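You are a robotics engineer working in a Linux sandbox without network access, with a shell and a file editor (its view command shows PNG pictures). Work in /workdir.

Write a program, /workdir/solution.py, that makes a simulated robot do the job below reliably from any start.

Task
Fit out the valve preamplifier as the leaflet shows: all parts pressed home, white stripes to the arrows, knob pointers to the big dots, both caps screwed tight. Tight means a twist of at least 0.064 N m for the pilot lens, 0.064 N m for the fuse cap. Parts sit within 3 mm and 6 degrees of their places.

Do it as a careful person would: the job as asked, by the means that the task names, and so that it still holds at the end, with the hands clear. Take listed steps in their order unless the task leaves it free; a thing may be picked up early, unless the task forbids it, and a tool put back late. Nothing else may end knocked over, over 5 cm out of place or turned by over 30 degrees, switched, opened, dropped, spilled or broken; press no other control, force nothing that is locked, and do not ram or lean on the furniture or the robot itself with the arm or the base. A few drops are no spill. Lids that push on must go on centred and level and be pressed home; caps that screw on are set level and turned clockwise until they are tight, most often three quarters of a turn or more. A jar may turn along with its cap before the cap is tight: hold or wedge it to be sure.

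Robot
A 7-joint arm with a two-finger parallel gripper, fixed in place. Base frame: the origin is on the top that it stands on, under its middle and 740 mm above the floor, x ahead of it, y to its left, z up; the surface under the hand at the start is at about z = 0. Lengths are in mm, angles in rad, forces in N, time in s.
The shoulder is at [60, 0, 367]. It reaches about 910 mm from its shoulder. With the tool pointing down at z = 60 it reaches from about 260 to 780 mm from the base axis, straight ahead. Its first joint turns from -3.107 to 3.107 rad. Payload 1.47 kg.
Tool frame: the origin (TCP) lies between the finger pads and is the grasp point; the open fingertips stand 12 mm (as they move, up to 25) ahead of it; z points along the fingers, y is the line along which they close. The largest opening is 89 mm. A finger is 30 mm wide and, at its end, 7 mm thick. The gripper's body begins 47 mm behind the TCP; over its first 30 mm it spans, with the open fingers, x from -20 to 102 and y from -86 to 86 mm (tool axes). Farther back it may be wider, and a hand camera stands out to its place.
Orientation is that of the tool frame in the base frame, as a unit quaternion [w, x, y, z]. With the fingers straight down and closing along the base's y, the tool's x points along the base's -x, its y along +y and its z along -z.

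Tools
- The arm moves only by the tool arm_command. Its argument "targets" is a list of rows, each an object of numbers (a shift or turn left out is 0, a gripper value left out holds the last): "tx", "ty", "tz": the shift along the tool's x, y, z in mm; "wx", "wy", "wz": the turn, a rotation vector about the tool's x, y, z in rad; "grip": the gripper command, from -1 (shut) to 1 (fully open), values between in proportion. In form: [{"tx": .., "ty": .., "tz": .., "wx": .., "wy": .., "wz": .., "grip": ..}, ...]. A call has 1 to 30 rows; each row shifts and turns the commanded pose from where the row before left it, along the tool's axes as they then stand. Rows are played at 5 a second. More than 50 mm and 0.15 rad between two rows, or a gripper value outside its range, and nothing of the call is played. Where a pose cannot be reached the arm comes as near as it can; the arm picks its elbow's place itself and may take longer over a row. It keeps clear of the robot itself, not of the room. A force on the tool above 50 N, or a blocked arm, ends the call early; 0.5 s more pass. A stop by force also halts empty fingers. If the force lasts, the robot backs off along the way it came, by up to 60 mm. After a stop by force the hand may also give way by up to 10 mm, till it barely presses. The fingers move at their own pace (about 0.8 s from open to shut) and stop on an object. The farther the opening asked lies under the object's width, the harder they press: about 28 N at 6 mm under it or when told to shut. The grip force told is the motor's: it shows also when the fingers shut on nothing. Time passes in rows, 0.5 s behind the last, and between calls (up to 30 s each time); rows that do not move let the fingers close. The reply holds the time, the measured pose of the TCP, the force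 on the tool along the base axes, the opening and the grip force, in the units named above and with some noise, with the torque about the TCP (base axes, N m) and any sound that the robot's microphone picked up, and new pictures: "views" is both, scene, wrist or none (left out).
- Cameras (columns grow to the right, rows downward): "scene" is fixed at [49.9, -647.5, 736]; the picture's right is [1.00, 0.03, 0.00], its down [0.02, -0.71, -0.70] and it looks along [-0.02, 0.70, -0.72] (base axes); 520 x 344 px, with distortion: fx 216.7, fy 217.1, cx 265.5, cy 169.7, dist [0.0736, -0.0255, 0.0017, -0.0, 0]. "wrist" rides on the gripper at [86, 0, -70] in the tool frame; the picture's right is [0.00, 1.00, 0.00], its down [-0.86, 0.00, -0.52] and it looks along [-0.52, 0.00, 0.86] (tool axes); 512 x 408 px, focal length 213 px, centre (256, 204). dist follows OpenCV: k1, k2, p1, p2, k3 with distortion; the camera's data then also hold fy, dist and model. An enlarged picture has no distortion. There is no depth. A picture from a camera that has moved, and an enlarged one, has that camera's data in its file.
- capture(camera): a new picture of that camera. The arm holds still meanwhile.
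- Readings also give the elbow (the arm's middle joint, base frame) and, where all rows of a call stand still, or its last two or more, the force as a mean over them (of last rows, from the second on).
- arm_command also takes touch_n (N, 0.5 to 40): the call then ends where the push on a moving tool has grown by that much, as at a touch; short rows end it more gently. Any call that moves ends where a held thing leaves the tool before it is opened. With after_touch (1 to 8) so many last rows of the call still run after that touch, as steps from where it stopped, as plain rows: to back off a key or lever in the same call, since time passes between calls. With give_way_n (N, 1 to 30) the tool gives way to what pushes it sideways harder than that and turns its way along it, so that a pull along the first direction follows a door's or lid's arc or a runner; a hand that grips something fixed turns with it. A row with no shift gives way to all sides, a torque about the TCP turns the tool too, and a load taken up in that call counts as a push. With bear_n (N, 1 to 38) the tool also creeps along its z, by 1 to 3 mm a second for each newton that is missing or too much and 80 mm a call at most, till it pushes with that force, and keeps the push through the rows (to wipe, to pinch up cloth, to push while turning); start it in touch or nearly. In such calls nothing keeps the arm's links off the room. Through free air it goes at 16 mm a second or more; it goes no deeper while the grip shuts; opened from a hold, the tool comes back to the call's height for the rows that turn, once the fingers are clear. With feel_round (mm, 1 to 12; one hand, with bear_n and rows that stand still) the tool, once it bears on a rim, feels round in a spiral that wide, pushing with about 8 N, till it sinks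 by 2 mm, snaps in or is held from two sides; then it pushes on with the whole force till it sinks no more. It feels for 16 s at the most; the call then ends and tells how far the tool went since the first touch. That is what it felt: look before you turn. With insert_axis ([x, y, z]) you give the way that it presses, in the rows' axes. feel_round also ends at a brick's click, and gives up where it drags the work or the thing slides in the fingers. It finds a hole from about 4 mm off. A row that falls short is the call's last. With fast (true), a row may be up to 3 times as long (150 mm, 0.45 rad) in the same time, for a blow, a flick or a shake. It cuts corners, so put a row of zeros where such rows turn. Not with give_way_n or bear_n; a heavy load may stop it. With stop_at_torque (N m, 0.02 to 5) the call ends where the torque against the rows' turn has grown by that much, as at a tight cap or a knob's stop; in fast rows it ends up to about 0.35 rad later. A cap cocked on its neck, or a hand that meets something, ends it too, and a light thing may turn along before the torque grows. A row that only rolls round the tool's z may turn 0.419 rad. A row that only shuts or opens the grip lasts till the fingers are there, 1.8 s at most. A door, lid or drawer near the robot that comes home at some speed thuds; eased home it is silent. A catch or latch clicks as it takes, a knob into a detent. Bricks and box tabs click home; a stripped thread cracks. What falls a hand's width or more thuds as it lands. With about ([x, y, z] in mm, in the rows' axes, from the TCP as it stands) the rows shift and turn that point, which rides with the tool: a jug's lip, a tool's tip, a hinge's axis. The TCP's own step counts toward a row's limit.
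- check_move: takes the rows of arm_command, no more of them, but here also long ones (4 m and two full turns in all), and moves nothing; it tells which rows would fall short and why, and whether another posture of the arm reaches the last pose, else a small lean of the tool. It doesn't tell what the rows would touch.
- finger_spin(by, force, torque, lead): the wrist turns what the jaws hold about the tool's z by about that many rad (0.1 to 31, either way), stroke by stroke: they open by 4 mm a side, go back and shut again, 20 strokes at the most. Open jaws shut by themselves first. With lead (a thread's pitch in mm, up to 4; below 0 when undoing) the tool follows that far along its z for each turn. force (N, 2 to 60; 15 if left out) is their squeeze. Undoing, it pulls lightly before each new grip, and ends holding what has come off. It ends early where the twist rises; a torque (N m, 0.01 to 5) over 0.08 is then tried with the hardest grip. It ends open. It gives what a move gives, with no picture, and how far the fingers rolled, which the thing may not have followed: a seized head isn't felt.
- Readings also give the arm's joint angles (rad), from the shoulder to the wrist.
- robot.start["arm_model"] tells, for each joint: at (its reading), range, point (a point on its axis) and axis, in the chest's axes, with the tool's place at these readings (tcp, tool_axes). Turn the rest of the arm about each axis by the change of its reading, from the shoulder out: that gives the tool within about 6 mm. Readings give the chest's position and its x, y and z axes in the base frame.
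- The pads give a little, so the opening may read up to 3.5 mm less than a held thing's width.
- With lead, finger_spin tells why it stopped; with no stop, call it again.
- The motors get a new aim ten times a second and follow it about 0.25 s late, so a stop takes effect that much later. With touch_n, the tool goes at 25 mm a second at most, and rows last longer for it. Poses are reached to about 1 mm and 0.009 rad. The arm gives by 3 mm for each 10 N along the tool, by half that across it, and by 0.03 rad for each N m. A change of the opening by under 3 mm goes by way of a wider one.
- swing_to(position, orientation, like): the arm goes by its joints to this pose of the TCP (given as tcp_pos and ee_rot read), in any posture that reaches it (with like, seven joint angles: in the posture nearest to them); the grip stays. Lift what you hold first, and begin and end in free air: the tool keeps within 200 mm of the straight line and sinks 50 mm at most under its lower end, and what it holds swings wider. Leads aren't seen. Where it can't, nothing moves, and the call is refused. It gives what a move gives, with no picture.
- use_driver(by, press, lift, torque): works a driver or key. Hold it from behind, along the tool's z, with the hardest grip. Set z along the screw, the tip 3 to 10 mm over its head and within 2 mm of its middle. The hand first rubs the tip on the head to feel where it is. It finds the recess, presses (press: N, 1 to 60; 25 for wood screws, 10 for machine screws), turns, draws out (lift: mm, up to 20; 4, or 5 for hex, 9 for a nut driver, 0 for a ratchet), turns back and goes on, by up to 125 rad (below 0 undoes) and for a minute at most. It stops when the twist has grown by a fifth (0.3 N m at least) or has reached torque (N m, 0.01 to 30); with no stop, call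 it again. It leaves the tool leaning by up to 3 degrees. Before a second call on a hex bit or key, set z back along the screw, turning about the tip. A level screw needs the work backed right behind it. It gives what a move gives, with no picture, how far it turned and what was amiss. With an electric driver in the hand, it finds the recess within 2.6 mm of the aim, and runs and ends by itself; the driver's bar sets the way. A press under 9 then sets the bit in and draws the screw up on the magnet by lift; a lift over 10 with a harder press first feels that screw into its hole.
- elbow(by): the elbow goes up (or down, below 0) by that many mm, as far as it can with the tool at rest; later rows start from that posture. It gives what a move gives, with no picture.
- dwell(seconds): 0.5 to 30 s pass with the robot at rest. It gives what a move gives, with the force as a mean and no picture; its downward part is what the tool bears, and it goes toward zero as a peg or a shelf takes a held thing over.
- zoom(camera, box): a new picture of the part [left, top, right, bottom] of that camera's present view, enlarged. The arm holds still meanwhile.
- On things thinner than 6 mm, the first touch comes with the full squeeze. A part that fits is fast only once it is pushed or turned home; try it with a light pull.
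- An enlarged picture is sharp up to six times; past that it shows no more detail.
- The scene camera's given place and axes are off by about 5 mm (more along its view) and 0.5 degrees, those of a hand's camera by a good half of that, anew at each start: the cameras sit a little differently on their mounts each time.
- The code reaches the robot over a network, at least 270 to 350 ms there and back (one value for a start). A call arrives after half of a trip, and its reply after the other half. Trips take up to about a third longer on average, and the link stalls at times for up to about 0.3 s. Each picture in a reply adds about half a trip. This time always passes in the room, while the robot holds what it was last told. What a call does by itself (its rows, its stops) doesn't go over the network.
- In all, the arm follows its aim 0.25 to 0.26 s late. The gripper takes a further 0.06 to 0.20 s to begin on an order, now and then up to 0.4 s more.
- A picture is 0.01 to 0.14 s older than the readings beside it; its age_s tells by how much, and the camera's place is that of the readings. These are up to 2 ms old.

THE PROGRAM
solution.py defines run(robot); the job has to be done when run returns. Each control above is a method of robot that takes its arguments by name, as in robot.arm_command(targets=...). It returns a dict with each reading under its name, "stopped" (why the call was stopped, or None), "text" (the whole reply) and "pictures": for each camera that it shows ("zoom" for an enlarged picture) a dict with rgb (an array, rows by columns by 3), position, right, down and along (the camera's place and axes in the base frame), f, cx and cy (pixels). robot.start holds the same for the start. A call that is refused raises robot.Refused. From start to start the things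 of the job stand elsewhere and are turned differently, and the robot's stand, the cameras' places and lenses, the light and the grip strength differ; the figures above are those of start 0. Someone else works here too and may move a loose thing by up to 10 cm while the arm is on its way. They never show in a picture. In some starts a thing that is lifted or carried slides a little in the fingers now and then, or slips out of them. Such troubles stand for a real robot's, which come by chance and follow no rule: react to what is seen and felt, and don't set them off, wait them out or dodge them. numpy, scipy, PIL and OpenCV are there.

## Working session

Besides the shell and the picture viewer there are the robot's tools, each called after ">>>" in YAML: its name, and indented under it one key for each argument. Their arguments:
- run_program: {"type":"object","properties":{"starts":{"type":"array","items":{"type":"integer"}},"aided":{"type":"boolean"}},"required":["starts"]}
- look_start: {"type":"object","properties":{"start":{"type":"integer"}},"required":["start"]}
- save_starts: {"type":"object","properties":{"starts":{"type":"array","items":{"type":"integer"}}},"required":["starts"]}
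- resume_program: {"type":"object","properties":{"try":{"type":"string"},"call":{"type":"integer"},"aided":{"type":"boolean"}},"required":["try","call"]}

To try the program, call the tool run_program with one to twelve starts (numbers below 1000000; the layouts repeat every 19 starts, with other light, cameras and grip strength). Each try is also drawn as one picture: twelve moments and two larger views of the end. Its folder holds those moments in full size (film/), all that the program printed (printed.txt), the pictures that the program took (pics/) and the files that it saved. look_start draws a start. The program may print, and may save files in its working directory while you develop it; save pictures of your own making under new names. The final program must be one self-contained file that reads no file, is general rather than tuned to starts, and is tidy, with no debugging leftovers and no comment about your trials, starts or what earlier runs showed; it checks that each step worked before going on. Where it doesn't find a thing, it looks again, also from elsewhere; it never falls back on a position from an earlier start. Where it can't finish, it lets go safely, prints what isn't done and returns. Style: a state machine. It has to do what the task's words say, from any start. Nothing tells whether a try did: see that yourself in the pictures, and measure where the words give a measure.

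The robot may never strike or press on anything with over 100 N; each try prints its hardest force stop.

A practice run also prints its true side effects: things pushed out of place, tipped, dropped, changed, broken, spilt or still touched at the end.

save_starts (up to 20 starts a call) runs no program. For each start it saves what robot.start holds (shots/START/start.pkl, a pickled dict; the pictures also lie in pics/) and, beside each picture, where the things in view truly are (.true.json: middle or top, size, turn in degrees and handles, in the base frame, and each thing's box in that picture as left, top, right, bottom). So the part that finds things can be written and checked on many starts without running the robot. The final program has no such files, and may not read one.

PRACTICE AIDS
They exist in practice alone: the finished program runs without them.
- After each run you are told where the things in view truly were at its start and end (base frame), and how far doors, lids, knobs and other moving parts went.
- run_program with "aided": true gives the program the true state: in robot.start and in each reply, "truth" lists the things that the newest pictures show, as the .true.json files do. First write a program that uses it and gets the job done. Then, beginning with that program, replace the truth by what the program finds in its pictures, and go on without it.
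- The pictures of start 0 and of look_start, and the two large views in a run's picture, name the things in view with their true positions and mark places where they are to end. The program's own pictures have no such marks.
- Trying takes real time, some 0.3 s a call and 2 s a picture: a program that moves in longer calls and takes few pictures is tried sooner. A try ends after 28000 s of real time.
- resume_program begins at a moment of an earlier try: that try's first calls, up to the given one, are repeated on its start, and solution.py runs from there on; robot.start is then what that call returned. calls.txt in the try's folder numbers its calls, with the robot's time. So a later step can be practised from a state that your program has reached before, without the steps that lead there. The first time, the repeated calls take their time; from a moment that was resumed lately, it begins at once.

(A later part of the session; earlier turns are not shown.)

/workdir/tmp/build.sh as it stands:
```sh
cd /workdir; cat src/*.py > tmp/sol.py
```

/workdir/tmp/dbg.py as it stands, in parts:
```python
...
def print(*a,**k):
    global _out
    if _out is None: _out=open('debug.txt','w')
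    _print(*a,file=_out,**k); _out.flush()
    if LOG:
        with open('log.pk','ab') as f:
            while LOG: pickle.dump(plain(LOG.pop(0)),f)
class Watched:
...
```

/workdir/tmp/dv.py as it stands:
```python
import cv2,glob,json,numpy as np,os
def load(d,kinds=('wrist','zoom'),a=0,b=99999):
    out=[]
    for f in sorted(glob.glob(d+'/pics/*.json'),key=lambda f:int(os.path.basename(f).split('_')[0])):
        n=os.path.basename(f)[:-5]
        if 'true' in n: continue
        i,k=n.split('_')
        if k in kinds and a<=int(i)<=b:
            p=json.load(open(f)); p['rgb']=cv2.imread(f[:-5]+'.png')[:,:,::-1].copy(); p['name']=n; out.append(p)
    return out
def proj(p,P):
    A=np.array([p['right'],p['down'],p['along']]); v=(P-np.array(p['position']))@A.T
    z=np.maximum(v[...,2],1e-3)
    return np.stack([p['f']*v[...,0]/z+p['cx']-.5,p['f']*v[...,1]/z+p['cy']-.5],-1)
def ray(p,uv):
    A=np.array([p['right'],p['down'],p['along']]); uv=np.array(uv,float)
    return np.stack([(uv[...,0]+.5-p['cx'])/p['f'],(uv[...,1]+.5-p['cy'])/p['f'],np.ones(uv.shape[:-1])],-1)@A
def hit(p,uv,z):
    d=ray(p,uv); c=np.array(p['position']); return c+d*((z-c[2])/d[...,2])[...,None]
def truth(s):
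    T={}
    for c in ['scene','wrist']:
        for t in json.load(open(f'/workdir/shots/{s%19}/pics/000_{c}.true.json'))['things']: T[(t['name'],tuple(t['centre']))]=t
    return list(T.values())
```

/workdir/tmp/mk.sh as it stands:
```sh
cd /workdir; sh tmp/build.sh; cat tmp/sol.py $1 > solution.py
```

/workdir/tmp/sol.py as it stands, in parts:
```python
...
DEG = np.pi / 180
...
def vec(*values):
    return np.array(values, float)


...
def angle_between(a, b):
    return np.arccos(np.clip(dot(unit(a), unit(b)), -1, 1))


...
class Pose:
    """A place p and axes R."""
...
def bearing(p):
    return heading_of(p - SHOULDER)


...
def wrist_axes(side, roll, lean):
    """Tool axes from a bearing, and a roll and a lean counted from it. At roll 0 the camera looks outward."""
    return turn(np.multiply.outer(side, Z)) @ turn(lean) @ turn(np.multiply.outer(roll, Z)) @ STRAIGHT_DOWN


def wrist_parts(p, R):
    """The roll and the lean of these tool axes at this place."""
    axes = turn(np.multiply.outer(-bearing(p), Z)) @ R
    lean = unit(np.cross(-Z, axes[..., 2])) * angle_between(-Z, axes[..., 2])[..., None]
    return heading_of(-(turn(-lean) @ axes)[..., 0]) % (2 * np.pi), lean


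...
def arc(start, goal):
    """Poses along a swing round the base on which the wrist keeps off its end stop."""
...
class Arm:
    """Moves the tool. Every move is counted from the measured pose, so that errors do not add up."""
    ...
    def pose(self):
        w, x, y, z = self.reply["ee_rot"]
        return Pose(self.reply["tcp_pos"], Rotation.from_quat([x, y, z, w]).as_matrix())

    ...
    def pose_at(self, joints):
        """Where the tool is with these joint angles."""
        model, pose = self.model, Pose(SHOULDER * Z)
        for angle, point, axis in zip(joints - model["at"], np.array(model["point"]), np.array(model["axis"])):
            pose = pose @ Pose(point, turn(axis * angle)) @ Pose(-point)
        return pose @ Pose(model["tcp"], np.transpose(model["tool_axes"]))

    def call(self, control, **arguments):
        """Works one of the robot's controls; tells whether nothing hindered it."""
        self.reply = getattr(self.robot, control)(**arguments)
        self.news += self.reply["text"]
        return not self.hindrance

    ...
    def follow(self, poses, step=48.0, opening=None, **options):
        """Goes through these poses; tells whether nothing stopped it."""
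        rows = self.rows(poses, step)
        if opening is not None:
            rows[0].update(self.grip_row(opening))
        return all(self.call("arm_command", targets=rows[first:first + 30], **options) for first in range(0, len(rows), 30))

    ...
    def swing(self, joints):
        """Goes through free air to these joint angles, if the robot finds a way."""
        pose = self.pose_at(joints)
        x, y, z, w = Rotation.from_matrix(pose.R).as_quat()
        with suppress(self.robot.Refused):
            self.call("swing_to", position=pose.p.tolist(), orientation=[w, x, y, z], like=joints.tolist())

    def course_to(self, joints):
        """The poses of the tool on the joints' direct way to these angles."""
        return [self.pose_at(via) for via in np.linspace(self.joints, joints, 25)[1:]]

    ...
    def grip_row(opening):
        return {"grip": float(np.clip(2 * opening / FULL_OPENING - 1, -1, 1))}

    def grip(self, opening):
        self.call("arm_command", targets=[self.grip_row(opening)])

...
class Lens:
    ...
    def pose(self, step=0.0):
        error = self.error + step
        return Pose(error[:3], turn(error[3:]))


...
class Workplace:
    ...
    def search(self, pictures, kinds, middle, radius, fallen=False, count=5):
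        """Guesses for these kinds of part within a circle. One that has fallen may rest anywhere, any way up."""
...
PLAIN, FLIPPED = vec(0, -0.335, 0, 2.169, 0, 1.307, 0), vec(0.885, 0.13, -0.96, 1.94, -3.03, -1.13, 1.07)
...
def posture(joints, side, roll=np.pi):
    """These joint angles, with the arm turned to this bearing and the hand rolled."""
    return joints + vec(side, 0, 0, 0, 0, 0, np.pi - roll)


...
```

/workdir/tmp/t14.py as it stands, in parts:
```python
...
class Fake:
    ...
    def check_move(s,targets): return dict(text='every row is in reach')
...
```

```bash
cd /workdir; cp -r src tmp/src_028; cat > tmp/e11.py <<'EOF'

import os
START=int(os.getcwd().split('start')[-1])
def run(robot):
    robot=Watched(robot); arm=Arm(robot)
    def say(tag):
        t=arm.reply['text']; extra=[l for l in t.split('\n') if not l.startswith(('t:','tcp_pos','ee_rot','ft_force','moment','width','grip_force','joint angles','elbow','chest','mean force'))]
        print(tag,arm.pose.p.round(1),'tilt %.1f'%(angle_between(arm.pose.R[:,2],-Z)/DEG),'roll %.2f'%wrist_parts(arm.pose.p,arm.pose.R)[0],np.round(arm.reply['joint angles'],2).tolist(),' '.join(extra)[:200])
    def at(x,y,z,roll): p=vec(x,y,z); return Pose(p,wrist_axes(bearing(p),roll,0*Z))
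    def lowest(x,y,roll,opening,top=200):
        a=at(x,y,top,roll); r0=wrist_parts(arm.pose.p,arm.pose.R)[0]
        poses=[at(x,y,top,r) for r in np.linspace(r0,roll,4)]+[at(x,y,z,roll) for z in np.arange(150,69,-4.0)]
        rows=[{**r,**arm.grip_row(opening)} for r in arm.rows(poses,4000.,3.2)]
        t=robot.check_move(targets=rows)['text']
        if 'every row' in t: return ' ok '
        m=re.search(r'row (\d+): ([^;]*)',t); k=int(m[1])
        return '%3d%s'%(150-4*(k-5) if k>4 else 999,'b' if 'body' in m[2] else '?')
    ROLLS=(0.8,1.57,2.4,3.14,3.9,4.71,5.4)
    if START==41:
        arm.follow(arc(arm.pose,at(63,330,300,3.14))); arm.swing(posture(PLAIN,1.5)); arm.follow([at(63,300,200,3.14)]); say('start')
        for x,ys in ((63,(245,255,264,274,284,294)),(0,(264,274,284)),(120,(245,255,264,274))):
            for y in ys:
                print(x,y,' '.join(lowest(x,y,r,33) for r in ROLLS),'|',' '.join(lowest(x,y,r,18) for r in ROLLS[1::2]))
        for x,y in ((183,222),(170,235),(160,250),(175,200)):
            print(x,y,' '.join(lowest(x,y,r,33) for r in ROLLS))
        arm.grip(24)
        for x,y in ((21,282),(63,285)):
            arm.follow([at(x,y,200,3.9),at(x,y,97,3.9)],20.); say('down')
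            for k in range(3):
                arm.call('finger_spin',by=4.4,lead=1.5,torque=.1,force=20); say('spin')
            arm.follow([at(x,y,200,3.9)],20.)
    else:
        for x,y in ((184,167),(208,55),(200,-141)):
          side=bearing(vec(x,y,0))
          for frm,roll in ((side+0.9,2.5),(side,4.3)):
            arm.follow(arc(arm.pose,Pose(arm.pose.p*vec(1,1,0)+Z*340,arm.pose.R))); arm.follow(arc(arm.pose,arm.pose_at(posture(PLAIN,frm,roll)))); arm.swing(posture(PLAIN,frm,roll)); say('plain')
            arm.follow(arc(arm.pose,arm.pose_at(posture(FLIPPED,side)))); say('flipping')
            arm.follow(arm.course_to(posture(FLIPPED,side))); say('flipped')
            if frm==side:
                arm.follow([at(x,y,200,5.0)]); say('over')
                for xx in ((176,184,194,204,214) if y==167 else (190,198,208) if y==55 else (180,190,200)):
                    print(xx,y,' '.join(lowest(xx,y,r,33) for r in (3.14,3.9,4.4,4.71,5.08,5.5,6.2)),'|',lowest(xx,y,5.08,18))
                arm.follow([arm.pose_at(posture(FLIPPED,side))])
            arm.follow(arm.course_to(posture(PLAIN,side,4.9))); say('back')
EOF
cat tmp/dbg.py tmp/e11.py > tmp/e11d.py; sh tmp/mk.sh tmp/e11d.py
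```

```text
(no output)
```

>>> run_program:
  starts: [41,43]

```text
start 41: the program ran to its end; ended at 99 s after 173 calls; force stops 0; side effects: none; picture: runs/029_start41/film.png
truly, at the start (base frame, mm): preamplifier chassis middle [488.0, -177.0, 56.0], turned 180.0 degrees; cartridge fuse middle [274.0, 33.0, 16.0], turned -7.0 degrees; short glass valve middle [802.0, 8.0, 39.0], turned -166.0 degrees; short glass valve middle [692.0, 94.0, 39.0], turned 151.0 degrees; short glass valve middle [830.0, -249.0, 45.0], turned -17.0 degrees; tall glass valve middle [806.0, -339.0, 19.0], turned 100.0 degrees; tall glass valve middle [502.0, -334.0, 19.0], turned 67.0 degrees; rectifier glass valve middle [877.0, -42.0, 47.0], turned -114.0 degrees; input transformer middle [611.0, -337.0, 35.0], turned 133.0 degrees; output transformer middle [621.0, 75.0, 35.0], turned -109.0 degrees; valve shield middle [222.0, -235.0, 43.0], turned -164.0 degrees; valve shield middle [358.0, -334.0, 43.0], turned -142.0 degrees; valve shield middle [228.0, -465.0, 43.0], turned -89.0 degrees; pointer knob middle [165.0, -77.0, 10.0], turned 57.0 degrees; pointer knob middle [359.0, -23.0, 10.0], turned 63.0 degrees; pointer knob middle [493.0, 49.0, 10.0], turned -137.0 degrees
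truly, at the end (base frame, mm): preamplifier chassis middle [488.0, -177.0, 56.0], turned 180.0 degrees; short glass valve middle [802.0, 8.0, 39.0], turned -166.0 degrees; short glass valve middle [692.0, 94.0, 39.0], turned 151.0 degrees; short glass valve middle [830.0, -249.0, 45.0], turned -17.0 degrees; tall glass valve middle [806.0, -339.0, 19.0], turned 100.0 degrees; tall glass valve middle [502.0, -334.0, 19.0], turned 67.0 degrees; rectifier glass valve middle [877.0, -42.0, 47.0], turned -114.0 degrees; input transformer middle [611.0, -337.0, 35.0], turned 133.0 degrees; output transformer middle [621.0, 75.0, 35.0], turned -109.0 degrees; valve shield middle [222.0, -235.0, 43.0], turned -164.0 degrees; valve shield middle [358.0, -334.0, 43.0], turned -142.0 degrees; valve shield middle [228.0, -465.0, 43.0], turned -89.0 degrees; pointer knob middle [165.0, -77.0, 10.0], turned 57.0 degrees; pointer knob middle [359.0, -23.0, 10.0], turned 63.0 degrees; pointer knob middle [493.0, 49.0, 10.0], turned -137.0 degrees; pointer knob middle [44.0, -236.0, 10.0], turned 35.0 degrees

start 43: the program ran to its end; ended at 172 s after 130 calls; force stops 0; side effects: none; picture: runs/029_start43/film.png
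truly, at the start (base frame, mm): preamplifier chassis middle [390.0, -275.0, 56.0], turned 180.0 degrees; short glass valve middle [791.0, -371.0, 39.0], turned 142.0 degrees; short glass valve middle [464.0, -116.0, 39.0], turned -165.0 degrees; short glass valve middle [580.0, -95.0, 39.0], turned -106.0 degrees; tall glass valve middle [636.0, -484.0, 18.0], turned 33.0 degrees; tall glass valve middle [429.0, -449.0, 19.0], turned 83.0 degrees; rectifier glass valve middle [726.0, -490.0, 16.0], turned -108.0 degrees; input transformer middle [383.0, -88.0, 35.0], turned -14.0 degrees; output transformer middle [572.0, -24.0, 35.0], turned -155.0 degrees; valve shield middle [97.0, -516.0, 43.0], turned -69.0 degrees; valve shield middle [108.0, -380.0, 43.0], turned -7.0 degrees; valve shield middle [23.0, -187.0, 43.0], turned -125.0 degrees; pointer knob middle [182.0, -363.0, 10.0], turned -119.0 degrees; pointer knob middle [318.0, -103.0, 10.0], turned -34.0 degrees; pointer knob middle [312.0, -445.0, 10.0], turned 180.0 degrees; pointer knob middle [11.0, -253.0, 10.0], turned -36.0 degrees
truly, at the end (base frame, mm): preamplifier chassis middle [390.0, -275.0, 56.0], turned 180.0 degrees; cartridge fuse middle [218.0, -63.0, 16.0], turned -2.0 degrees; short glass valve middle [791.0, -371.0, 39.0], turned 142.0 degrees; short glass valve middle [464.0, -116.0, 39.0], turned -165.0 degrees; short glass valve middle [580.0, -95.0, 39.0], turned -106.0 degrees; tall glass valve middle [636.0, -484.0, 18.0], turned 33.0 degrees; tall glass valve middle [429.0, -449.0, 19.0], turned 83.0 degrees; rectifier glass valve middle [726.0, -490.0, 16.0], turned -108.0 degrees; input transformer middle [383.0, -88.0, 35.0], turned -14.0 degrees; output transformer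 middle [572.0, -24.0, 35.0], turned -155.0 degrees; valve shield middle [97.0, -516.0, 43.0], turned -69.0 degrees; valve shield middle [108.0, -380.0, 43.0], turned -7.0 degrees; valve shield middle [23.0, -187.0, 43.0], turned -125.0 degrees; pointer knob middle [182.0, -363.0, 10.0], turned -119.0 degrees; pointer knob middle [318.0, -103.0, 10.0], turned -34.0 degrees; pointer knob middle [312.0, -445.0, 10.0], turned 180.0 degrees
```

```bash
cd /workdir; cat runs/029_start41/debug.txt runs/029_start43/debug.txt | cut -c1-260
```

```text
start [ 62.3 298.7 199.7] tilt 0.3 roll 3.14 [1.55, -0.37, 0.02, 2.82, 0.01, 0.7, -0.01] joints allow a turn about the tool's z of: [3.491, -3.84]
63 245 110b 110b 110b  ok  110b 110b 110b | 110b  ok  110b
63 255 110b 110b 110b  ok  110b 110b 110b | 110b  ok  110b
63 264  70b 110b  70b  ok   70b 110b 106b | 110b  ok  110b
63 274  ok   70b  ok   ok   ok   70b  ok  |  70b  ok   70b
63 284  ok   ok   ok   ok   ok   ok   ok  |  ok   ok   ok 
63 294  ok   ok   ok   ok   ok   ok   ok  |  ok   ok   ok 
0 264 110b 110b  ok   ok  110b 110b  ok  | 110b  ok  110b
0 274  ok   70b  ok   ok   ok   70b  ok  |  70b  ok   70b
0 284  ok   ok   ok   ok   ok   ok   ok  |  ok   ok   ok 
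120 245 110b 110b 110b  ok  110b 110b 110b | 110b  ok  110b
120 255 106b 110b 110b  ok   70b 110b 110b | 110b  ok  110b
120 264  ok  110b 106b  ok   ok  110b 110b | 110b  ok  110b
120 274  ok   70b  ok   ok   ok   70b  ok  |  70b  ok   70b
183 222 110b  ok   ok   ok  110b  ok   ok 
170 235 110b 110b  ok   ok  110b 110b  ok 
160 250  98b 110b  ok   ok   ok  110b  ok 
175 200 110b 110b  ok  110b 110b 110b  ok 
down [ 22.8 284.   95.3] tilt 0.4 roll 3.91 [1.73, 0.02, -0.03, 2.89, -0.01, 0.23, -0.75] joints allow a turn about the tool's z of: [3.84, -2.269]
spin [ 23.2 283.8  95.4] tilt 0.2 roll 3.91 [1.73, 0.02, -0.03, 2.9, -0.01, 0.22, -0.75] fingers rolled: 0.0 strokes: 0 stopped: the jaws are shut, and hold nothing
spin [ 23.3 283.8  95.4] tilt 0.2 roll 3.91 [1.73, 0.02, -0.03, 2.9, -0.01, 0.22, -0.75] fingers rolled: 0.0 strokes: 0 stopped: the jaws are shut, and hold nothing
spin [ 23.2 283.8  95.4] tilt 0.2 roll 3.91 [1.73, 0.02, -0.03, 2.9, -0.01, 0.22, -0.75] fingers rolled: 0.0 strokes: 0 stopped: the jaws are shut, and hold nothing
down [ 61.9 285.3  97. ] tilt 0.3 roll 3.90 [1.61, 0.01, -0.04, 2.9, 0.0, 0.24, -0.75] joints allow a turn about the tool's z of: [3.665, -2.269]
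spin [ 62.  285.1  97.2] tilt 0.2 roll 3.90 [1.61, 0.01, -0.04, 2.9, 0.0, 0.24, -0.75] fingers rolled: 0.0 strokes: 0 stopped: the jaws are shut, and hold nothing
spin [ 62.  285.1  97.2] tilt 0.2 roll 3.90 [1.61, 0.01, -0.04, 2.9, 0.0, 0.24, -0.75] fingers rolled: 0.0 strokes: 0 stopped: the jaws are shut, and hold nothing
spin [ 62.  285.1  97.2] tilt 0.2 roll 3.90 [1.61, 0.01, -0.04, 2.9, 0.0, 0.24, -0.75] fingers rolled: 0.0 strokes: 0 stopped: the jaws are shut, and hold nothing
plain [-37.6 367.4 399.6] tilt 0.0 roll 2.50 [1.73, -0.34, 0.09, 2.17, 0.03, 1.31, 0.61] 
flipping [261.4 273.4 330.4] tilt 0.1 roll 5.09 [1.72, -0.58, -0.67, 2.44, -0.38, 1.2, -1.6] joints allow a turn about the tool's z of: [5.061, -2.269]
flipped [263.9 273.5 330.1] tilt 0.6 roll 5.10 [1.7, 0.12, -0.83, 1.94, -3.05, -1.13, 1.09] joints allow a turn about the tool's z of: [2.967, -4.014]
back [284.6 306.8 400.4] tilt 0.3 roll 4.90 [1.07, -0.34, -0.12, 2.17, -0.04, 1.31, -1.72] joints allow a turn about the tool's z of: [5.236, -1.396]
plain [287.  305.5 400.4] tilt 0.2 roll 4.30 [0.97, -0.34, -0.03, 2.17, -0.01, 1.3, -1.15] 
flipping [262.9 274.6 329.7] tilt 0.4 roll 5.09 [1.08, -0.44, -0.13, 2.45, -0.07, 1.13, -1.89] joints allow a turn about the tool's z of: [5.411, -2.094]
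flipped [263.4 272.6 330.9] tilt 0.6 roll 5.09 [1.71, 0.12, -0.84, 1.94, -3.05, -1.14, 1.09] joints allow a turn about the tool's z of: [2.967, -4.014]
over [183.1 167.5 199.7] tilt 0.3 roll 5.00 [2.72, 0.46, -2.06, 2.67, -2.55, -0.79, 0.52] joints allow a turn about the tool's z of: [1.396, -3.84]
176 167 110b 114b 110b 110b  ok   ok  114b |  ok 
184 167 110b 114b 110b  ok   ok   ok  110b |  ok 
194 167  ok  102b  ok   ok   ok   ok   ok  |  ok 
204 167  ok   ok   ok   ok   ok   ok   ok  |  ok 
214 167  ok   ok   ok   ok   ok   ok   ok  |  ok 
back [287.1 305.8 400. ] tilt 0.3 roll 4.90 [1.82, -0.47, -0.72, 2.15, -0.32, 1.36, -1.47] joints allow a turn about the tool's z of: [4.887, -2.269]
plain [177.8 361.8 399.8] tilt 0.1 roll 2.50 [1.22, -0.34, 0.04, 2.17, 0.01, 1.31, 0.63] 
flipping [380.2 119.6 332.4] tilt 0.3 roll 5.10 [1.16, -0.58, -0.69, 2.43, -0.39, 1.21, -1.61] joints allow a turn about the tool's z of: [5.061, -2.094]
flipped [380.  118.5 329.8] tilt 0.3 roll 5.09 [1.12, 0.11, -0.82, 1.94, -3.06, -1.13, 1.11] joints allow a turn about the tool's z of: [2.967, -4.014]
back [416.  131.1 398. ] tilt 0.3 roll 4.91 [0.51, -0.35, -0.14, 2.18, -0.05, 1.3, -1.72] joints allow a turn about the tool's z of: [5.934, -1.396]
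plain [416.3 132.  400.2] tilt 0.2 roll 4.30 [0.38, -0.34, -0.02, 2.17, -0.01, 1.31, -1.15] 
flipping [380.1 120.  328.8] tilt 0.2 roll 5.10 [0.51, -0.44, -0.13, 2.46, -0.06, 1.12, -1.9] joints allow a turn about the tool's z of: [5.585, -2.094]
flipped [379.6 118.7 331.2] tilt 0.5 roll 5.09 [1.14, 0.12, -0.85, 1.94, -3.05, -1.14, 1.09] joints allow a turn about the tool's z of: [2.967, -4.014]
over [207.1  54.6 201.4] tilt 0.1 roll 5.00 [2.5, 0.52, -2.43, 2.82, -2.66, -0.79, 0.58] joints allow a turn about the tool's z of: [3.491, -0.873]
190 55  ok  110b 150b 150b 150b  ok  999b | 150b
198 55  ok   ok  102b 150b 150b  ok  999b | 150b
208 55  ok   ok   78b 150b  86b  ok  999b |  86b
back [416.3 131.3 398. ] tilt 0.3 roll 4.91 [1.32, -0.52, -0.78, 2.16, -0.37, 1.37, -1.43] joints allow a turn about the tool's z of: [4.887, -2.443]
plain [437.8  42.5 399.7] tilt 0.3 roll 2.50 [0.1, -0.34, 0.01, 2.17, 0.0, 1.3, 0.64] 
flipping [ 300.  -242.9  331.2] tilt 0.5 roll 5.10 [0.05, -0.59, -0.72, 2.43, -0.4, 1.22, -1.59] joints allow a turn about the tool's z of: [5.061, -2.094]
flipped [ 299.  -242.7  331.6] tilt 0.6 roll 5.10 [0.07, 0.11, -0.92, 1.94, -3.05, -1.13, 1.09] joints allow a turn about the tool's z of: [2.967, -4.014]
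back [ 329.5 -269.1  398.8] tilt 0.3 roll 4.89 [-0.28, -0.37, -0.42, 2.16, -0.16, 1.32, -1.61] joints allow a turn about the tool's z of: [4.887, -2.443]
plain [ 328.1 -269.8  400.1] tilt 0.1 roll 4.30 [-0.75, -0.34, -0.03, 2.17, -0.01, 1.31, -1.15] 
flipping [ 300.2 -241.9  329.8] tilt 0.2 roll 5.09 [-0.61, -0.45, -0.16, 2.46, -0.08, 1.13, -1.88] joints allow a turn about the tool's z of: [6.109, -2.094]
flipped [ 302.4 -243.1  329.6] tilt 0.4 roll 5.09 [-0.07, 0.12, -0.77, 1.93, -3.06, -1.13, 1.1] joints allow a turn about the tool's z of: [2.967, -4.014]
over [ 199.4 -140.1  201.1] tilt 0.3 roll 5.00 [1.18, 0.39, -2.19, 2.68, -2.68, -0.76, 0.67] joints allow a turn about the tool's z of: [3.316, -4.189]
180 -141  ok   ok   ok  110b 110b 110b  ok  | 110b
190 -141  ok   ok   ok   ok  106b 106b  ok  | 106b
200 -141  ok   ok   ok   ok   ok   ok   ok  |  ok 
back [ 327.7 -267.9  401.7] tilt 0.3 roll 4.89 [0.25, 0.68, -1.66, 1.67, -2.46, -1.54, 0.72] joints allow a turn about the tool's z of: [2.443, -4.363]
```

```bash
cd /workdir; cat > tmp/t91.py <<'EOF'
from ds import *
import pickle,glob
st=pickle.load(open(sorted(glob.glob('shots/*/start.pkl'))[0],'rb'))
class R: start=st
a=Arm(R)
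for q in ([0.812,0.016,0.88,2.902,-0.101,0.229,-0.75],[0.534,0.084,0.997,2.943,-0.504,0.194,-0.553],[0.576,0.098,0.93,2.939,-0.581,0.194,-0.499],[0.503,0.073,0.972,2.983,-0.494,0.138,-0.524]):
    P=a.pose_at(np.array(q)); print(P.p.round(1),P.R[:,2].round(3),'roll %.2f'%wrist_parts(P.p,P.R)[0],'y',P.R[:,1].round(2))
EOF
OMP_NUM_THREADS=1 python3 tmp/t91.py; sed -n 985,999p runs/028_start207/texts.txt | cut -c1-330; grep -n "pilot lens" -A22 runs/028_start207/debug.txt | head -60 | cut -c1-250; ls runs/028_start207/film; grep -n "finger_spin\|zoom" runs/028_start207/calls.txt | awk -F: '$1>985 && $1<1060' | head -30
```

```text
[ 20.5 282.2  96.9] [ 0.01  0.   -1.  ] roll 3.97 y [0.57 0.82 0.01]
[ 37.5 258.2  82.1] [ 0.02 -0.02 -1.  ] roll 4.06 y [ 0.53  0.85 -0.  ]
[ 39.7 256.5  79.8] [ 0.03 -0.02 -1.  ] roll 4.07 y [ 0.54  0.84 -0.  ]
[ 47.2 250.   79.4] [ 0.01 -0.01 -1.  ] roll 4.01 y [ 0.61  0.79 -0.  ]
985 arm_command 1816.7 [547.5, -114.2, 38.5] [1.4, 0.2, -0.9] 38.6 [-0.183, 0.648, -0.042, 2.087, 0.056, 0.412, -0.543] | joints allow a turn about the tool's z of: [4.363, -3.316] stops so far: 2, the hardest at 50 N
986 arm_command 1817.7 [547.2, -113.1, 35.1] [-0.6, 0.1, -0.9] 38.6 [-0.194, 0.653, -0.031, 2.096, 0.059, 0.387, -0.557] | joints allow a turn about the tool's z of: [4.363, -3.316] stops so far: 2, the hardest at 50 N
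987 arm_command 1818.8 [547.5, -113.3, 33.6] [-0.8, -0.4, -0.6] 38.6 [-0.194, 0.66, -0.031, 2.086, 0.065, 0.4, -0.553] | joints allow a turn about the tool's z of: [4.363, -3.316] stops so far: 2, the hardest at 50 N
988 arm_command 1820.2 [547.6, -113.1, 33.8] [0.4, -0.1, -0.7] 24.3 [-0.182, 0.66, -0.042, 2.084, 0.056, 0.401, -0.541] | joints allow a turn about the tool's z of: [4.363, -3.316] stops so far: 2, the hardest at 50 N
989 zoom None None None None None | 2.98 times; it has an f, cx and cy of its own
990 arm_command 1822.3 [547.6, -113.0, 64.1] [0.6, 0.8, -1.1] 24.3 [-0.176, 0.578, -0.047, 2.105, 0.051, 0.463, -0.536] | joints allow a turn about the tool's z of: [4.189, -3.316] stops so far: 2, the hardest at 50 N
991 arm_command 1828.8 [23.3, 282.6, 141.6] [0.7, -0.3, 0.4] 24.3 [1.018, -0.267, 0.785, 2.889, 0.407, 0.476, -1.115] | joints allow a turn about the tool's z of: [1.92, -2.094] stops so far: 2, the hardest at 50 N
992 zoom None None None None None | 1.00 times; it has an f, cx and cy of its own
993 arm_command 1830.4 [20.8, 283.1, 135.4] [-0.1, 0.4, -0.7] 24.3 [1.002, -0.23, 0.808, 2.889, 0.386, 0.442, -1.091] | joints allow a turn about the tool's z of: [1.92, -2.094] stops so far: 2, the hardest at 50 N
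994 zoom None None None None None | 2.98 times; it has an f, cx and cy of its own
995 arm_command 1832.3 [21.8, 282.6, 125.2] [-0.5, -0.7, -0.7] 24.3 [0.965, -0.175, 0.829, 2.892, 0.337, 0.393, -1.063] | joints allow a turn about the tool's z of: [2.094, -2.094] stops so far: 2, the hardest at 50 N
996 arm_command 1833.3 [21.9, 283.0, 120.1] [-0.3, 0.0, -0.3] 24.3 [0.939, -0.14, 0.843, 2.89, 0.298, 0.367, -1.037] | joints allow a turn about the tool's z of: [2.094, -2.094] stops so far: 2, the hardest at 50 N
997 arm_command 1837.8 [21.3, 281.6, 94.9] [-2.6, 0.4, -4.8] 24.3 [0.812, 0.028, 0.866, 2.901, -0.136, 0.225, -0.731] | joints allow a turn about the tool's z of: [3.84, -3.142] stops so far: 2, the hardest at 50 N stopped in row 18: the force on the tool changed by as much as was asked; the commanded pose now lies on the row's 
998 arm_command 1838.9 [21.4, 282.1, 94.8] [-1.8, -5.7, 5.1] 24.3 [0.81, 0.033, 0.862, 2.896, -0.154, 0.232, -0.719] | joints allow a turn about the tool's z of: [3.84, -3.142] stops so far: 2, the hardest at 50 N
999 arm_command 1840.0 [21.4, 281.7, 96.6] [-0.3, -0.1, -0.4] 24.3 [0.812, 0.016, 0.88, 2.902, -0.101, 0.229, -0.75] | joints allow a turn about the tool's z of: [3.84, -3.142] stops so far: 2, the hardest at 50 N
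248:== pilot lens t 1751
249- identify lens [372. -79.  16.] 0.56: [('lens', '0.42', '0.63'), ('lens', '0.41', '0.60'), ('fuse cap', '0.19', '0.47')]
250- study lens [370.4 -79.2  16. ] [-0. -0.  1.] mark 1.00 views 2 TRUE[-86.4 423.2  54. ] tilt 0/0
251- plan 1.4 [ 546. -113.    0.] slant 0 gap 7.0 w 24.8
252- still there: share 0.71 moved [0.4 0.4 0. ] mark 0.0 1.00
253- take miss [ 0.6 -0.2 -0.1] width 24.6 force [ 0.6  0.8 -0.1] 27.7
254- in hand: 0.69/0.69 [0. 0. 0.] share 0.89 moved [-0. -0.  0.] 0.1 mark 0.0 0.00 TRUE[-261.8  457.7   32.9] tilt 0/0
255- trim [-1.1  0. ] [ 0.1 -0.4] [ 0.1 -0.4] [ 0.1 -0.4] [ 0.1 -0.4] put [ 1.   0.  -0.1] [ 0.3 -0.4  1.1] False
256:== pilot lens t 1792
257- identify lens [ 546. -113.   16.] 0.42: [('lens', '0.53', '0.60'), ('lens', '0.53', '0.59'), ('fuse cap', '0.20', '0.36')]
258- study lens [ 547.5 -113.2   16. ] [0. 0. 1.] mark 1.00 views 2 TRUE[-263.5  457.2   54. ] tilt 0/0
259- straighten [1.477, 0.773, -1.253, 2.751, -0.426, -0.115, 0.6] -> [-0.084, -0.335, -0.005, 2.168, 0.0, 1.307, -0.328]
260- plan 1.8 seat slant 0 gap 7.0 w 24.8
261- still there: share 0.67 moved [-0.5 -0.6 -0. ] mark 0.0 1.00
262- take miss [ 0.  -0.  -0.4] width 24.3 force [ 0.4 -0.1 -0.7] 27.9
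263- fixture 0.90 [-0.2 -0.5 -0. ] in hand: 0.73/0.73 [0. 1. 0.] share 0.66 moved [-0.2  0.  -0.1] 0.1 mark 0.0 0.00 TRUE[262.9  61.  -47.7] tilt 0/0
264- trim [0.2 0.2] [0.2 0.2] [0.2 0.2] [0.2 0.2] [0.2 0.2] put [-0.4 -1.2 -1.1] [-2.6  0.4 -4.8] False
265- spin [ 16.1 -24.  -13.9] 3.526 it has come off its thread and is still held [0.534, 0.084, 0.997, 2.943, -0.504, 0.194, -0.553]
266- spin [ 18.1 -26.3 -16.3] 3.526 the force on the tool passed its limit at 50 N (the readings are from after the stop); the commanded pose is now the measured one [0.576, 0.098, 0.93, 2.939, -0.581, 0.194, -0.499]
267- spin [ 20.  -27.8 -16.2] 3.5429999999999997 the force on the tool passed its limit at 50 N (the readings are from after the stop); the commanded pose is now the measured one [0.581, 0.087, 0.922, 2.95, -0.552, 0.182, -0.431]
268- spin [ 21.1 -29.  -16.3] 3.5429999999999997 the force on the tool passed its limit at 50 N (the readings are from after the stop); the commanded pose is now the measured one [0.574, 0.082, 0.925, 2.955, -0.546, 0.176, -0.442]
269- spin [ 23.7 -31.5 -16.5] 3.5429999999999997 the force on the tool passed its limit at 52 N (the readings are from after the stop); the commanded pose is now the measured one [0.539, 0.075, 0.951, 2.969, -0.513, 0.162, -0.487]
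270- spin [ 25.4 -32.8 -16.5] 3.5429999999999997 the force on the tool passed its limit at 86 N (the readings are from after the stop); the commanded pose is now the measured one [0.517, 0.07, 0.969, 2.978, -0.494, 0.152, -0.508]
271-tighten: the lens did not screw down as it should
272- recover [ 47. 250.  79.] [-0.4  1.9 -4.1] 24.3 None [0.51, 0.072, 0.963, 2.985, -0.503, 0.134, -0.517] TRUE[254.6  96.3   8.4] tilt 0/0
273- straighten [0.981, -0.072, 0.712, 3.012, 0.318, 0.211, -1.108] -> [0.984, -0.084, 0.707, 3.014, 0.339, 0.227, -1.127]
274- replan 1.3 seat
275- straighten [0.984, -0.084, 0.707, 3.014, 0.339, 0.227, -1.127] -> [0.984, -0.091, 0.703, 3.011, 0.361, 0.241, -1.15]
276-carry: the arm was stopped on its way: stopped in row 2: the force on the tool passed its limit at 63 N (the readings are from after the stop); the commanded pose is now the measured one
277- recover [ 54. 242.  93.] [  1.3   1.  -21.1] 24.3 stopped in row 2: the force on the tool passed its limit at 63 N (the readings are from after the stop); the commanded pose is now the measured one [0.981, -0.091, 0.707, 3.012, 0.36, 0.237, -1.1
278- straighten [0.995, -0.112, 0.689, 3.009, 0.394, 0.269, -1.185] -> [0.995, -0.091, 0.693, 3.019, 0.391, 0.229, -1.182]
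--
297:== pilot lens t 1956
298- identify lens [ 73. 396.  71.] 0.15: []
299:== pilot lens t 1967
300- identify lens [  7. 381.  71.] 0.10: []
301-== fuse cap t 1976
302- identify fuse cap [393. 194.  12.] 0.57: [('fuse cap', '0.52', '0.63'), ('fuse cap', '0.52', '0.64'), ('lens', '0.21', '0.36')]
303- study fuse cap [392.9 192.8  12.1] [ 0. -0.  1.] mark 1.00 views 2 
304- plan 1.0 seat slant 0 gap 7.0 w 23.0
305- still there: share 0.79 moved [-0.  -0.1 -0. ] mark 0.0 1.00
306- take miss [-0.  -0.4  0.2] width 22.8 force [-0.4  0.5  0.2] 27.7
307- fixture 0.22 [0.8 1.1 0. ] found again True [ 18.7 -28.7   0. ] 11.5
308-carry: the place for the fuse cap has moved
309- recover [147. 424. 318.] [ 0.1 -0.8 -0.6] 22.8 None [1.147, 0.145, 0.15, 1.869, 0.129, 1.45, -0.574] 
310- straighten [1.138, 0.119, 0.157, 1.787, 0.131, 1.555, -0.565] -> [1.323, -0.337, 0.035, 2.169, 0.016, 1.306, -0.485]
311- replan 0.4 seat
312- fixture 0.93 [-0.   0.7  0. ] in hand: 0.81/0.81 [-1.  0.  0.] share 0.65 moved [-0.1  0.  -0.1] 0.1 mark 0.0 0.00 
313- trim [-0.7 -0.6] [0.5 0.2] [-0.2 -0.9] [-0.3  0.1] [-0.3  0.1] put [-0.2 -0.1  2.3] [-0.9  0.2 -0.5] False
314- spin [-0.6 -0.1  0.9] 4.398 None [1.203, 0.311, -0.232, 2.417, 0.164, 0.424, 0.304]
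315- spin [-0.4 -0.2 -0.5] 8.796 None [1.26, 0.321, -0.286, 2.41, 0.204, 0.431, 1.536]
316- spin [-0.7  0.  -1.3] 13.193999999999999 None [1.386, 0.342, -0.401, 2.405, 0.314, 0.442, 2.716]
317- spin [-0.4 -0.2 -2. ] 16.021 the twist at the wrist rose to the torque asked for [1.407, 0.347, -0.421, 2.403, 0.335, 0.445, 2.152]
318- seated: share 0.98 [-0.4  0.2 -2.9] mark 0.0 1.00 
319- straighten [1.449, 0.257, -0.478, 2.409, 0.243, 0.52, 2.22] -> [0.993, -0.335, -0.037, 2.169, -0.014, 1.306, 1.15]
320- push -4.6 [214. 237.  48.] [-12.  26.  -0.] [ 0.26 -0.14  0.96]
321- pushed [-2.8  6.7  1. ] [ 0.6 -0.9  0.3] stopped in row 8: the force on the tool changed by as much as was asked; the commanded pose now lies on the row's line, as far along as the tool got
--
353:== pilot lens t 2383
354- identify lens [166. 689.  13.] 0.10: []
00_0s.png
01_52s.png
02_124s.png
03_232s.png
04_414s.png
05_703s.png
06_970s.png
07_1331s.png
08_1641s.png
09_2028s.png
10_2383s.png
11_2883s.png
989:989 1820.6 s zoom
992:992 1829.2 s zoom
994:994 1830.7 s zoom
1000:1000 1876.0 s finger_spin
1002:1002 1879.3 s finger_spin
1004:1004 1888.3 s finger_spin
1006:1006 1891.1 s finger_spin
1008:1008 1895.2 s finger_spin
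1010:1010 1897.9 s finger_spin
1011:1011 1899.8 s finger_spin
1043:1043 1948.5 s zoom
1046:1046 1952.2 s zoom
1049:1049 1956.7 s zoom
1052:1052 1962.3 s zoom
1055:1055 1967.4 s zoom
1058:1058 1970.9 s zoom
```

```bash
cd /workdir; grep -h "finger_spin" -B1 runs/028_start202/texts.txt | tail -6 | cut -c1-300; echo; grep -h " spin " runs/02[4578]*/debug.txt | awk '{print}' | python3 -c "
import sys,re
n=0
for l in sys.stdin:
    m=re.search(r'\[([^\]]*)\]',l); v=[float(x) for x in m[1].split()]; n+=1
    if max(abs(v[0]),abs(v[1]))>1.6: print(l.strip()[:200])
print(n)"; grep -l " spin \[ *-\?1[0-9]" runs/02[4578]*/debug.txt; grep -n "fuse t\|no plan\|plan \|lack" runs/028_start201/debug.txt | tail -32 | cut -c1-150
```

```text
789 finger_spin 1440.3 [208.4, 325.2, 91.5] [0.3, 0.3, 0.8] 38.0 [1.412, 0.204, -0.237, 2.649, 0.14, 0.298, 1.33] | fingers rolled: 3.56 strokes: 4 stopped: the twist at the wrist rose to the torque asked for
--
892 arm_command 1606.4 [208.9, 55.2, 102.8] [0.2, -0.9, 1.3] 23.0 [1.682, 0.176, -1.545, 2.869, -2.573, -0.312, 0.794] | joints allow a turn about the tool's z of: [3.142, -1.047] stopped in row 16: the force on the tool changed by as much as was asked; the commanded pose now lies on the row's line,
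893 finger_spin 1624.1 [208.6, 55.1, 102.4] [-0.6, -0.1, -0.4] 35.3 [1.716, 0.634, -1.703, 3.026, -1.847, -0.653, 1.222] | fingers rolled: 4.398 strokes: 3
894 finger_spin 1642.6 [208.8, 55.1, 101.4] [0.4, -0.4, 0.3] 35.3 [1.686, 0.855, -1.63, 3.037, -1.721, -0.86, 2.403] | fingers rolled: 4.398 strokes: 3
895 finger_spin 1674.9 [208.9, 54.6, 99.5] [0.4, -0.2, 0.0] 35.3 [1.745, 0.431, -1.73, 2.993, -2.012, -0.459, 0.091] | fingers rolled: 3.543 strokes: 4 stopped: the twist at the wrist rose to the torque asked for

spin [-1.2  2.1 -3.8] 7.994 None
spin [  2.2 -19.4  -0.5] 4.887 the arm was blocked (hand on something outside); the commanded pose is now the measured one
spin [  2.8 -18.8  -0.1] 4.887 the arm was blocked (hand on something outside); the commanded pose is now the measured one
spin [ 10.5 -19.5  -2. ] 9.425 None
spin [ 1.9 -2.6 -1.6] 4.398 None [-0.52, -0.283, -0.475, 3.159, -0.469, 0.274, 3.072]
spin [ 1.9 -3.3 -2.1] 8.796 None [-0.981, -0.267, 0.314, 3.156, 0.339, 0.278, 3.074]
spin [-1.2 -1.7 -2.6] 8.847999999999999 the arm has no room for the strokes [-1.058, -0.284, 0.459, 3.164, 0.513, 0.274, 1.136]
spin [-1.2 -1.7 -2.6] 8.847999999999999 the wrist has no room to roll [-1.058, -0.284, 0.459, 3.164, 0.513, 0.274, 1.136]
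spin [-1.2 -1.7 -2.6] 8.847999999999999 the wrist has no room to roll [-1.058, -0.284, 0.459, 3.164, 0.513, 0.274, 1.136]
spin [-1.2 -1.7 -2.6] 8.847999999999999 the wrist has no room to roll [-1.058, -0.284, 0.459, 3.164, 0.513, 0.274, 1.136]
spin [ 16.1 -24.  -13.9] 3.526 it has come off its thread and is still held [0.534, 0.084, 0.997, 2.943, -0.504, 0.194, -0.553]
spin [ 18.1 -26.3 -16.3] 3.526 the force on the tool passed its limit at 50 N (the readings are from after the stop); the commanded pose is now the measured one [0.576, 0.098, 0.93, 2.939, -0.581, 0.1
spin [ 20.  -27.8 -16.2] 3.5429999999999997 the force on the tool passed its limit at 50 N (the readings are from after the stop); the commanded pose is now the measured one [0.581, 0.087, 0.922, 2.95
spin [ 21.1 -29.  -16.3] 3.5429999999999997 the force on the tool passed its limit at 50 N (the readings are from after the stop); the commanded pose is now the measured one [0.574, 0.082, 0.925, 2.95
spin [ 23.7 -31.5 -16.5] 3.5429999999999997 the force on the tool passed its limit at 52 N (the readings are from after the stop); the commanded pose is now the measured one [0.539, 0.075, 0.951, 2.96
spin [ 25.4 -32.8 -16.5] 3.5429999999999997 the force on the tool passed its limit at 86 N (the readings are from after the stop); the commanded pose is now the measured one [0.517, 0.07, 0.969, 2.978
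72
runs/024_start74/debug.txt
runs/028_start207/debug.txt
155: identify red knob [314.  89.  10.] 0.64: [('red knob', '0.65', '0.51'), ('red knob', '0.64', '0.52'), ('lens', '0.26', '0.22'), ('black knob', '0
157: plan 1.5 [ 31. 502.   0.] slant 15 gap 7.0 w 22
163: identify red knob [ 31. 502.  10.] 0.64: [('red knob', '0.63', '0.59'), ('red knob', '0.63', '0.60'), ('lens', '0.25', '0.27'), ('black knob', '0
165: plan 0.3 seat slant 0 gap 7.0 w 22
173: identify black knob [ 455. -127.   10.] 0.56: [('black knob', '0.47', '0.57'), ('black knob', '0.47', '0.58'), ('fuse cap', '0.35', '0.17'), ('le
174: study black knob [ 455.1 -126.8   10.3] [-0.  0.  1.] mark 0.86 views 2 TRUE[-0.1 -0.2 -0.3] tilt 0/0 yaw 1.7
175: plan 0.4 seat slant 0 gap 7.0 w 22
184: plan 0.9 seat slant 15 gap 7.0 w 11.0
190:== fuse t 1286
193: plan 2.9 [162.  46.  -0.] slant 30 gap 7.0 w 6
198:== fuse t 1338
201: plan 2.8 [162.  46.  -0.] slant 30 gap 7.0 w 6
207:== fuse t 1417
210: plan 2.8 [164.  48.  -0.] slant 30 gap 7.0 w 6
216:== fuse t 1501
219: plan 2.9 [165.  45.  -0.] slant 30 gap 7.0 w 6
226:== fuse t 1586
229: plan 2.8 [164.  40.  -0.] slant 30 gap 7.0 w 6
235:== fuse t 1651
238: plan 2.6 [167.  40.  -0.] slant 30 gap 7.0 w 6
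243:== fuse t 1707
246: plan 2.6 [167.  40.  -0.] slant 30 gap 7.0 w 6
252:== fuse t 1766
255: plan 2.4 [168.  38.  -0.] slant 30 gap 7.0 w 6
261:== fuse t 1829
264: plan 2.4 [170.  38.  -0.] slant 30 gap 7.0 w 6
269:== fuse t 1892
272: plan 2.4 [170.  38.  -0.] slant 30 gap 7.0 w 6
278:== fuse t 1954
281: plan 2.4 [169.  39.  -0.] slant 30 gap 7.0 w 6
289: replan 1.6 [167. -13.   0.]
294: replan 2.2 [164.  39.  -0.]
```

```bash
cd /workdir; grep -c "^==" runs/024_start74/debug.txt runs/025_start93/debug.txt; grep -h "finger_spin" -B1 runs/024_start74/texts.txt | head -12 | cut -c1-330; echo;  grep -h "finger_spin" -B1 runs/025_start93/texts.txt | head -12 | cut -c1-330; sed -n 190,197p runs/028_start201/debug.txt | cut -c1-200; grep -n check_move runs/028_start201/texts.txt | grep -v "every row" | sed -n 1,12p | cut -c1-260
```

```text
runs/024_start74/debug.txt:29
runs/025_start93/debug.txt:2
1171 arm_command 2121.0 [22.3, 281.2, 96.3] [-0.2, 0.7, -0.7] 24.9 [-0.003, -0.063, 1.782, 2.902, 0.258, 0.23, 1.936] | joints allow a turn about the tool's z of: [0.0, -5.061] stopped in row 18: the force on the tool changed by as much as was asked; the commanded pose now lies on the row's line, as far along as the tool got
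1172 finger_spin 2183.4 [24.1, 262.5, 96.4] [-0.9, 0.5, 0.1] 38.2 [0.574, -0.087, 1.241, 2.955, 0.346, 0.236, -1.77] | stops so far: 1 stopped: the arm was blocked (hand on something outside); the commanded pose is now the measured one fingers rolled: 4.887 strokes: 8
1173 finger_spin 2186.6 [24.7, 263.1, 96.8] [-0.6, -0.1, -0.1] 37.1 [0.572, -0.087, 1.239, 2.953, 0.342, 0.236, -1.768] | stops so far: 2 stopped: the arm was blocked (hand on something outside); the commanded pose is now the measured one fingers rolled: 0.0 strokes: 0
1174 finger_spin 2247.7 [32.4, 262.4, 94.9] [-0.5, 0.5, -0.1] 37.1 [0.805, -0.051, 0.93, 2.967, 0.192, 0.211, -2.032] | stops so far: 2 fingers rolled: 4.538 strokes: 8

140 arm_command 230.3 [21.1, 282.2, 93.8] [-0.3, -0.9, 0.6] 23.9 [1.609, 0.026, 0.096, 2.901, -0.014, 0.216, 1.937] | joints allow a turn about the tool's z of: [1.047, -5.061] stopped in row 7: the force on the tool changed by as much as was asked; the commanded pose now lies on the row's line, as far along as the tool got
141 finger_spin 267.1 [21.5, 282.3, 91.4] [0.3, -0.3, 0.7] 35.9 [1.157, 0.04, 0.52, 2.908, -0.117, 0.187, 0.583] | fingers rolled: 7.994 strokes: 4
142 finger_spin 293.3 [20.8, 281.7, 89.9] [0.0, 0.0, 0.2] 36.4 [1.112, 0.054, 0.55, 2.901, -0.222, 0.194, 1.134] | fingers rolled: 4.381 strokes: 4 stopped: the twist at the wrist rose to the torque asked for
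== fuse t 1286
 identify fuse [162.  46.  16.] 0.26: [('fuse', '0.22', '0.76'), ('fuse', '0.15', '0.76')]
 study fuse [162.7  46.5  16. ] [-0. -0.  1.] mark 1.00 views 2 TRUE[-0.7 -0.5  0. ] tilt 0/0
 plan 2.9 [162.  46.  -0.] slant 30 gap 7.0 w 6
 still there: share 0.63 moved [-0.7  0.1  0. ] mark 0.0 1.00
 take miss [-0.3  0.5  0.6] width 6.3 force [-0.3 -0.5 -0.6] 27.4
 fixture 0.75 [ 0.6 -0.6 -0. ] in hand: 0.52/0.49 [-3. -1.  0.] share 0.70 moved [-0.1  0.  -0.1] 0.0 mark 0.0 0.00 TRUE[-1.2 -0.3  0.8] tilt 1/0
 trim [-0.5 -0.1] [0.1 0.3] [0.1 0.3] [0.1 0.3] [0.1 0.3] put [ 0.2  0.7 11.9] [0.1 0.2 0.2] False felt [ 4.   2.1 -1.1] [ 0.8 -0.3  1.3] False stopped in row 3: it sank and bears again, or is held fr
749:749 check_move None None None None None | would fall short: row 28 (row 28: the arm would meet the robot's body; short by 16.0 mm and 0.0 rad; no clear posture reaches the last pose from here; it does with the tool turned by [-0.122, 0.436, -0.262] rad abo
750:750 check_move None None None None None | would fall short: row 28 (row 28: the arm would meet the robot's body; short by 17.0 mm and 0.0 rad; no clear posture reaches the last pose from here; it does with the tool turned by [-0.122, 0.436, -0.262] rad abo
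751:751 check_move None None None None None | would fall short: row 13, 14, 15, 28 (row 13: the arm would meet the robot's body; short by 28.0 mm and 0.0 rad; no clear posture reaches the last pose from here; it does with the tool turned by [-0.122, 0.436, -0.
752:752 check_move None None None None None | would fall short: row 28 (row 28: the arm would meet the robot's body; short by 18.0 mm and 0.0 rad; no clear posture reaches the last pose from here; it does with the tool turned by [-0.105, 0.349, -0.367] rad abo
782:782 check_move None None None None None | would fall short: row 28 (row 28: the arm would meet the robot's body; short by 19.0 mm and 0.0 rad; no clear posture reaches the last pose from here; it does with the tool turned by [-0.122, 0.436, -0.262] rad abo
783:783 check_move None None None None None | would fall short: row 13, 14, 15, 28 (row 13: the arm would meet the robot's body; short by 26.0 mm and 0.0 rad; no clear posture reaches the last pose from here; it does with the tool turned by [-0.122, 0.436, -0.
784:784 check_move None None None None None | would fall short: row 28 (row 28: the arm would meet the robot's body; short by 19.0 mm and 0.0 rad; no clear posture reaches the last pose from here; it does with the tool turned by [-0.122, 0.436, -0.262] rad abo
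785:785 check_move None None None None None | would fall short: row 13, 14, 15, 28 (row 13: the arm would meet the robot's body; short by 99.0 mm and 0.0 rad; no clear posture reaches the last pose from here; it does with the tool turned by [-0.052, 0.454, -0.
786:786 check_move None None None None None | would fall short: row 28 (row 28: the arm would meet the robot's body; short by 18.0 mm and 0.0 rad; no clear posture reaches the last pose from here)
787:787 check_move None None None None None | would fall short: row 28 (row 28: the arm would meet the robot's body; short by 18.0 mm and 0.0 rad; no clear posture reaches the last pose from here)
827:827 check_move None None None None None | would fall short: row 28 (row 28: the arm would meet the robot's body; short by 16.0 mm and 0.0 rad; no clear posture reaches the last pose from here; it does with the tool turned by [-0.122, 0.436, -0.262] rad abo
828:828 check_move None None None None None | would fall short: row 28 (row 28: the arm would meet the robot's body; short by 15.0 mm and 0.0 rad; no clear posture reaches the last pose from here; it does with the tool turned by [-0.122, 0.436, -0.262] rad abo
```

```bash
cd /workdir; for d in runs/027_* runs/028_*; do echo -n "$d $(tail -1 $d/debug.txt | cut -c1-30) | "; grep "^== " $d/debug.txt | sed 's/ t [0-9]*$//' | sort | uniq -c | sort -rn | head -2 | tr -s ' ' | tr '\n' ';'; echo; done; cat tmp/ed.py; cat tmp/t82.py | head -30
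```

```text
runs/027_start101 Not done: bulb, fuse, pilot le |  4 == bulb; 2 == bass knob;
runs/027_start103 Not done: bulb, fuse, pilot le |  29 == bulb; 28 == fuse;
runs/027_start104 Not done: fuse, pilot lens, fu |  32 == fuse; 7 == bulb;
runs/027_start106 Not done: fuse, pilot lens, fu |  31 == fuse; 6 == bulb;
runs/027_start107 Not done: fuse, pilot lens, fu |  31 == fuse; 4 == bulb;
runs/027_start110 Not done: fuse, pilot lens, fu |  31 == fuse; 2 == gain knob;
runs/027_start113  |  28 == bulb; 27 == fuse;
runs/027_start95 Not done: bulb, fuse, pilot le |  31 == bulb; 28 == fuse;
runs/027_start96  |  25 == bulb; 23 == fuse;
runs/027_start98 All parts are fitted. |  11 == fuse; 7 == pilot lens;
runs/028_start190  |  17 == left power valve; 16 == right power valve;
runs/028_start191 All parts are fitted. |  3 == gain knob; 2 == pilot lens;
runs/028_start196 Not done: bulb, pilot lens, fu |  12 == bulb; 3 == right power valve;
runs/028_start198 All parts are fitted. |  2 == right pre valve; 2 == right power valve;
runs/028_start199 Not done: fuse cap |  4 == input transformer; 3 == fuse cap;
runs/028_start201 Not done: fuse, pilot lens, fu |  11 == fuse; 2 == treble knob;
runs/028_start202 All parts are fitted. |  3 == fuse cap; 2 == right power valve;
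runs/028_start205  |  19 == left power valve; 17 == right power valve;
runs/028_start207 Not done: pilot lens |  24 == pilot lens; 5 == right power valve;
runs/028_start208 All parts are fitted. |  3 == right pre valve; 3 == right power valve;
def edit(f,*pairs):
    s=open('/workdir/src/'+f).read()
    for a,b in pairs:
        assert s.count(a)==1,(f,a,s.count(a))
        s=s.replace(a,b)
    open('/workdir/src/'+f,'w').write(s)
def between(f,a,b,new):
    s=open('/workdir/src/'+f).read(); i=s.index(a); j=s.index(b,i) if b else len(s)
    open('/workdir/src/'+f,'w').write(s[:i]+new+s[j:])
from t81 import *
from t26 import topview
w,part=case('runs/028_start190',1)
others=w.solids([part]); top=2*part.middle[2]
heights=[h for h in (6,13,21,29) if h<top-4]
for way in level(heading_of(part.axis)+np.arange(4)*np.pi/2):
  for length in (18,35,60):
    out=part.pose.shifted(way*length)
    fr=slides_freely(w,part.shape.skin(),part.pose,out,others)
    P=push_at(part.solid,others,part.middle,way,length,heights,out,0)
    print(way,length,fr,w.on_bench(out.p,40),['%.1f'%p.cost for p in P],'%.1f'%Planner(w,replace(part,pose=out),others).take_cost)
a=topview(w,mid=vec(500,0,0),half=600,cell=2.0)
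w,part=case('runs/028_start205',1); b=topview(w,mid=vec(350,-300,0),half=600,cell=2.0); sheet([a,b],2)
```

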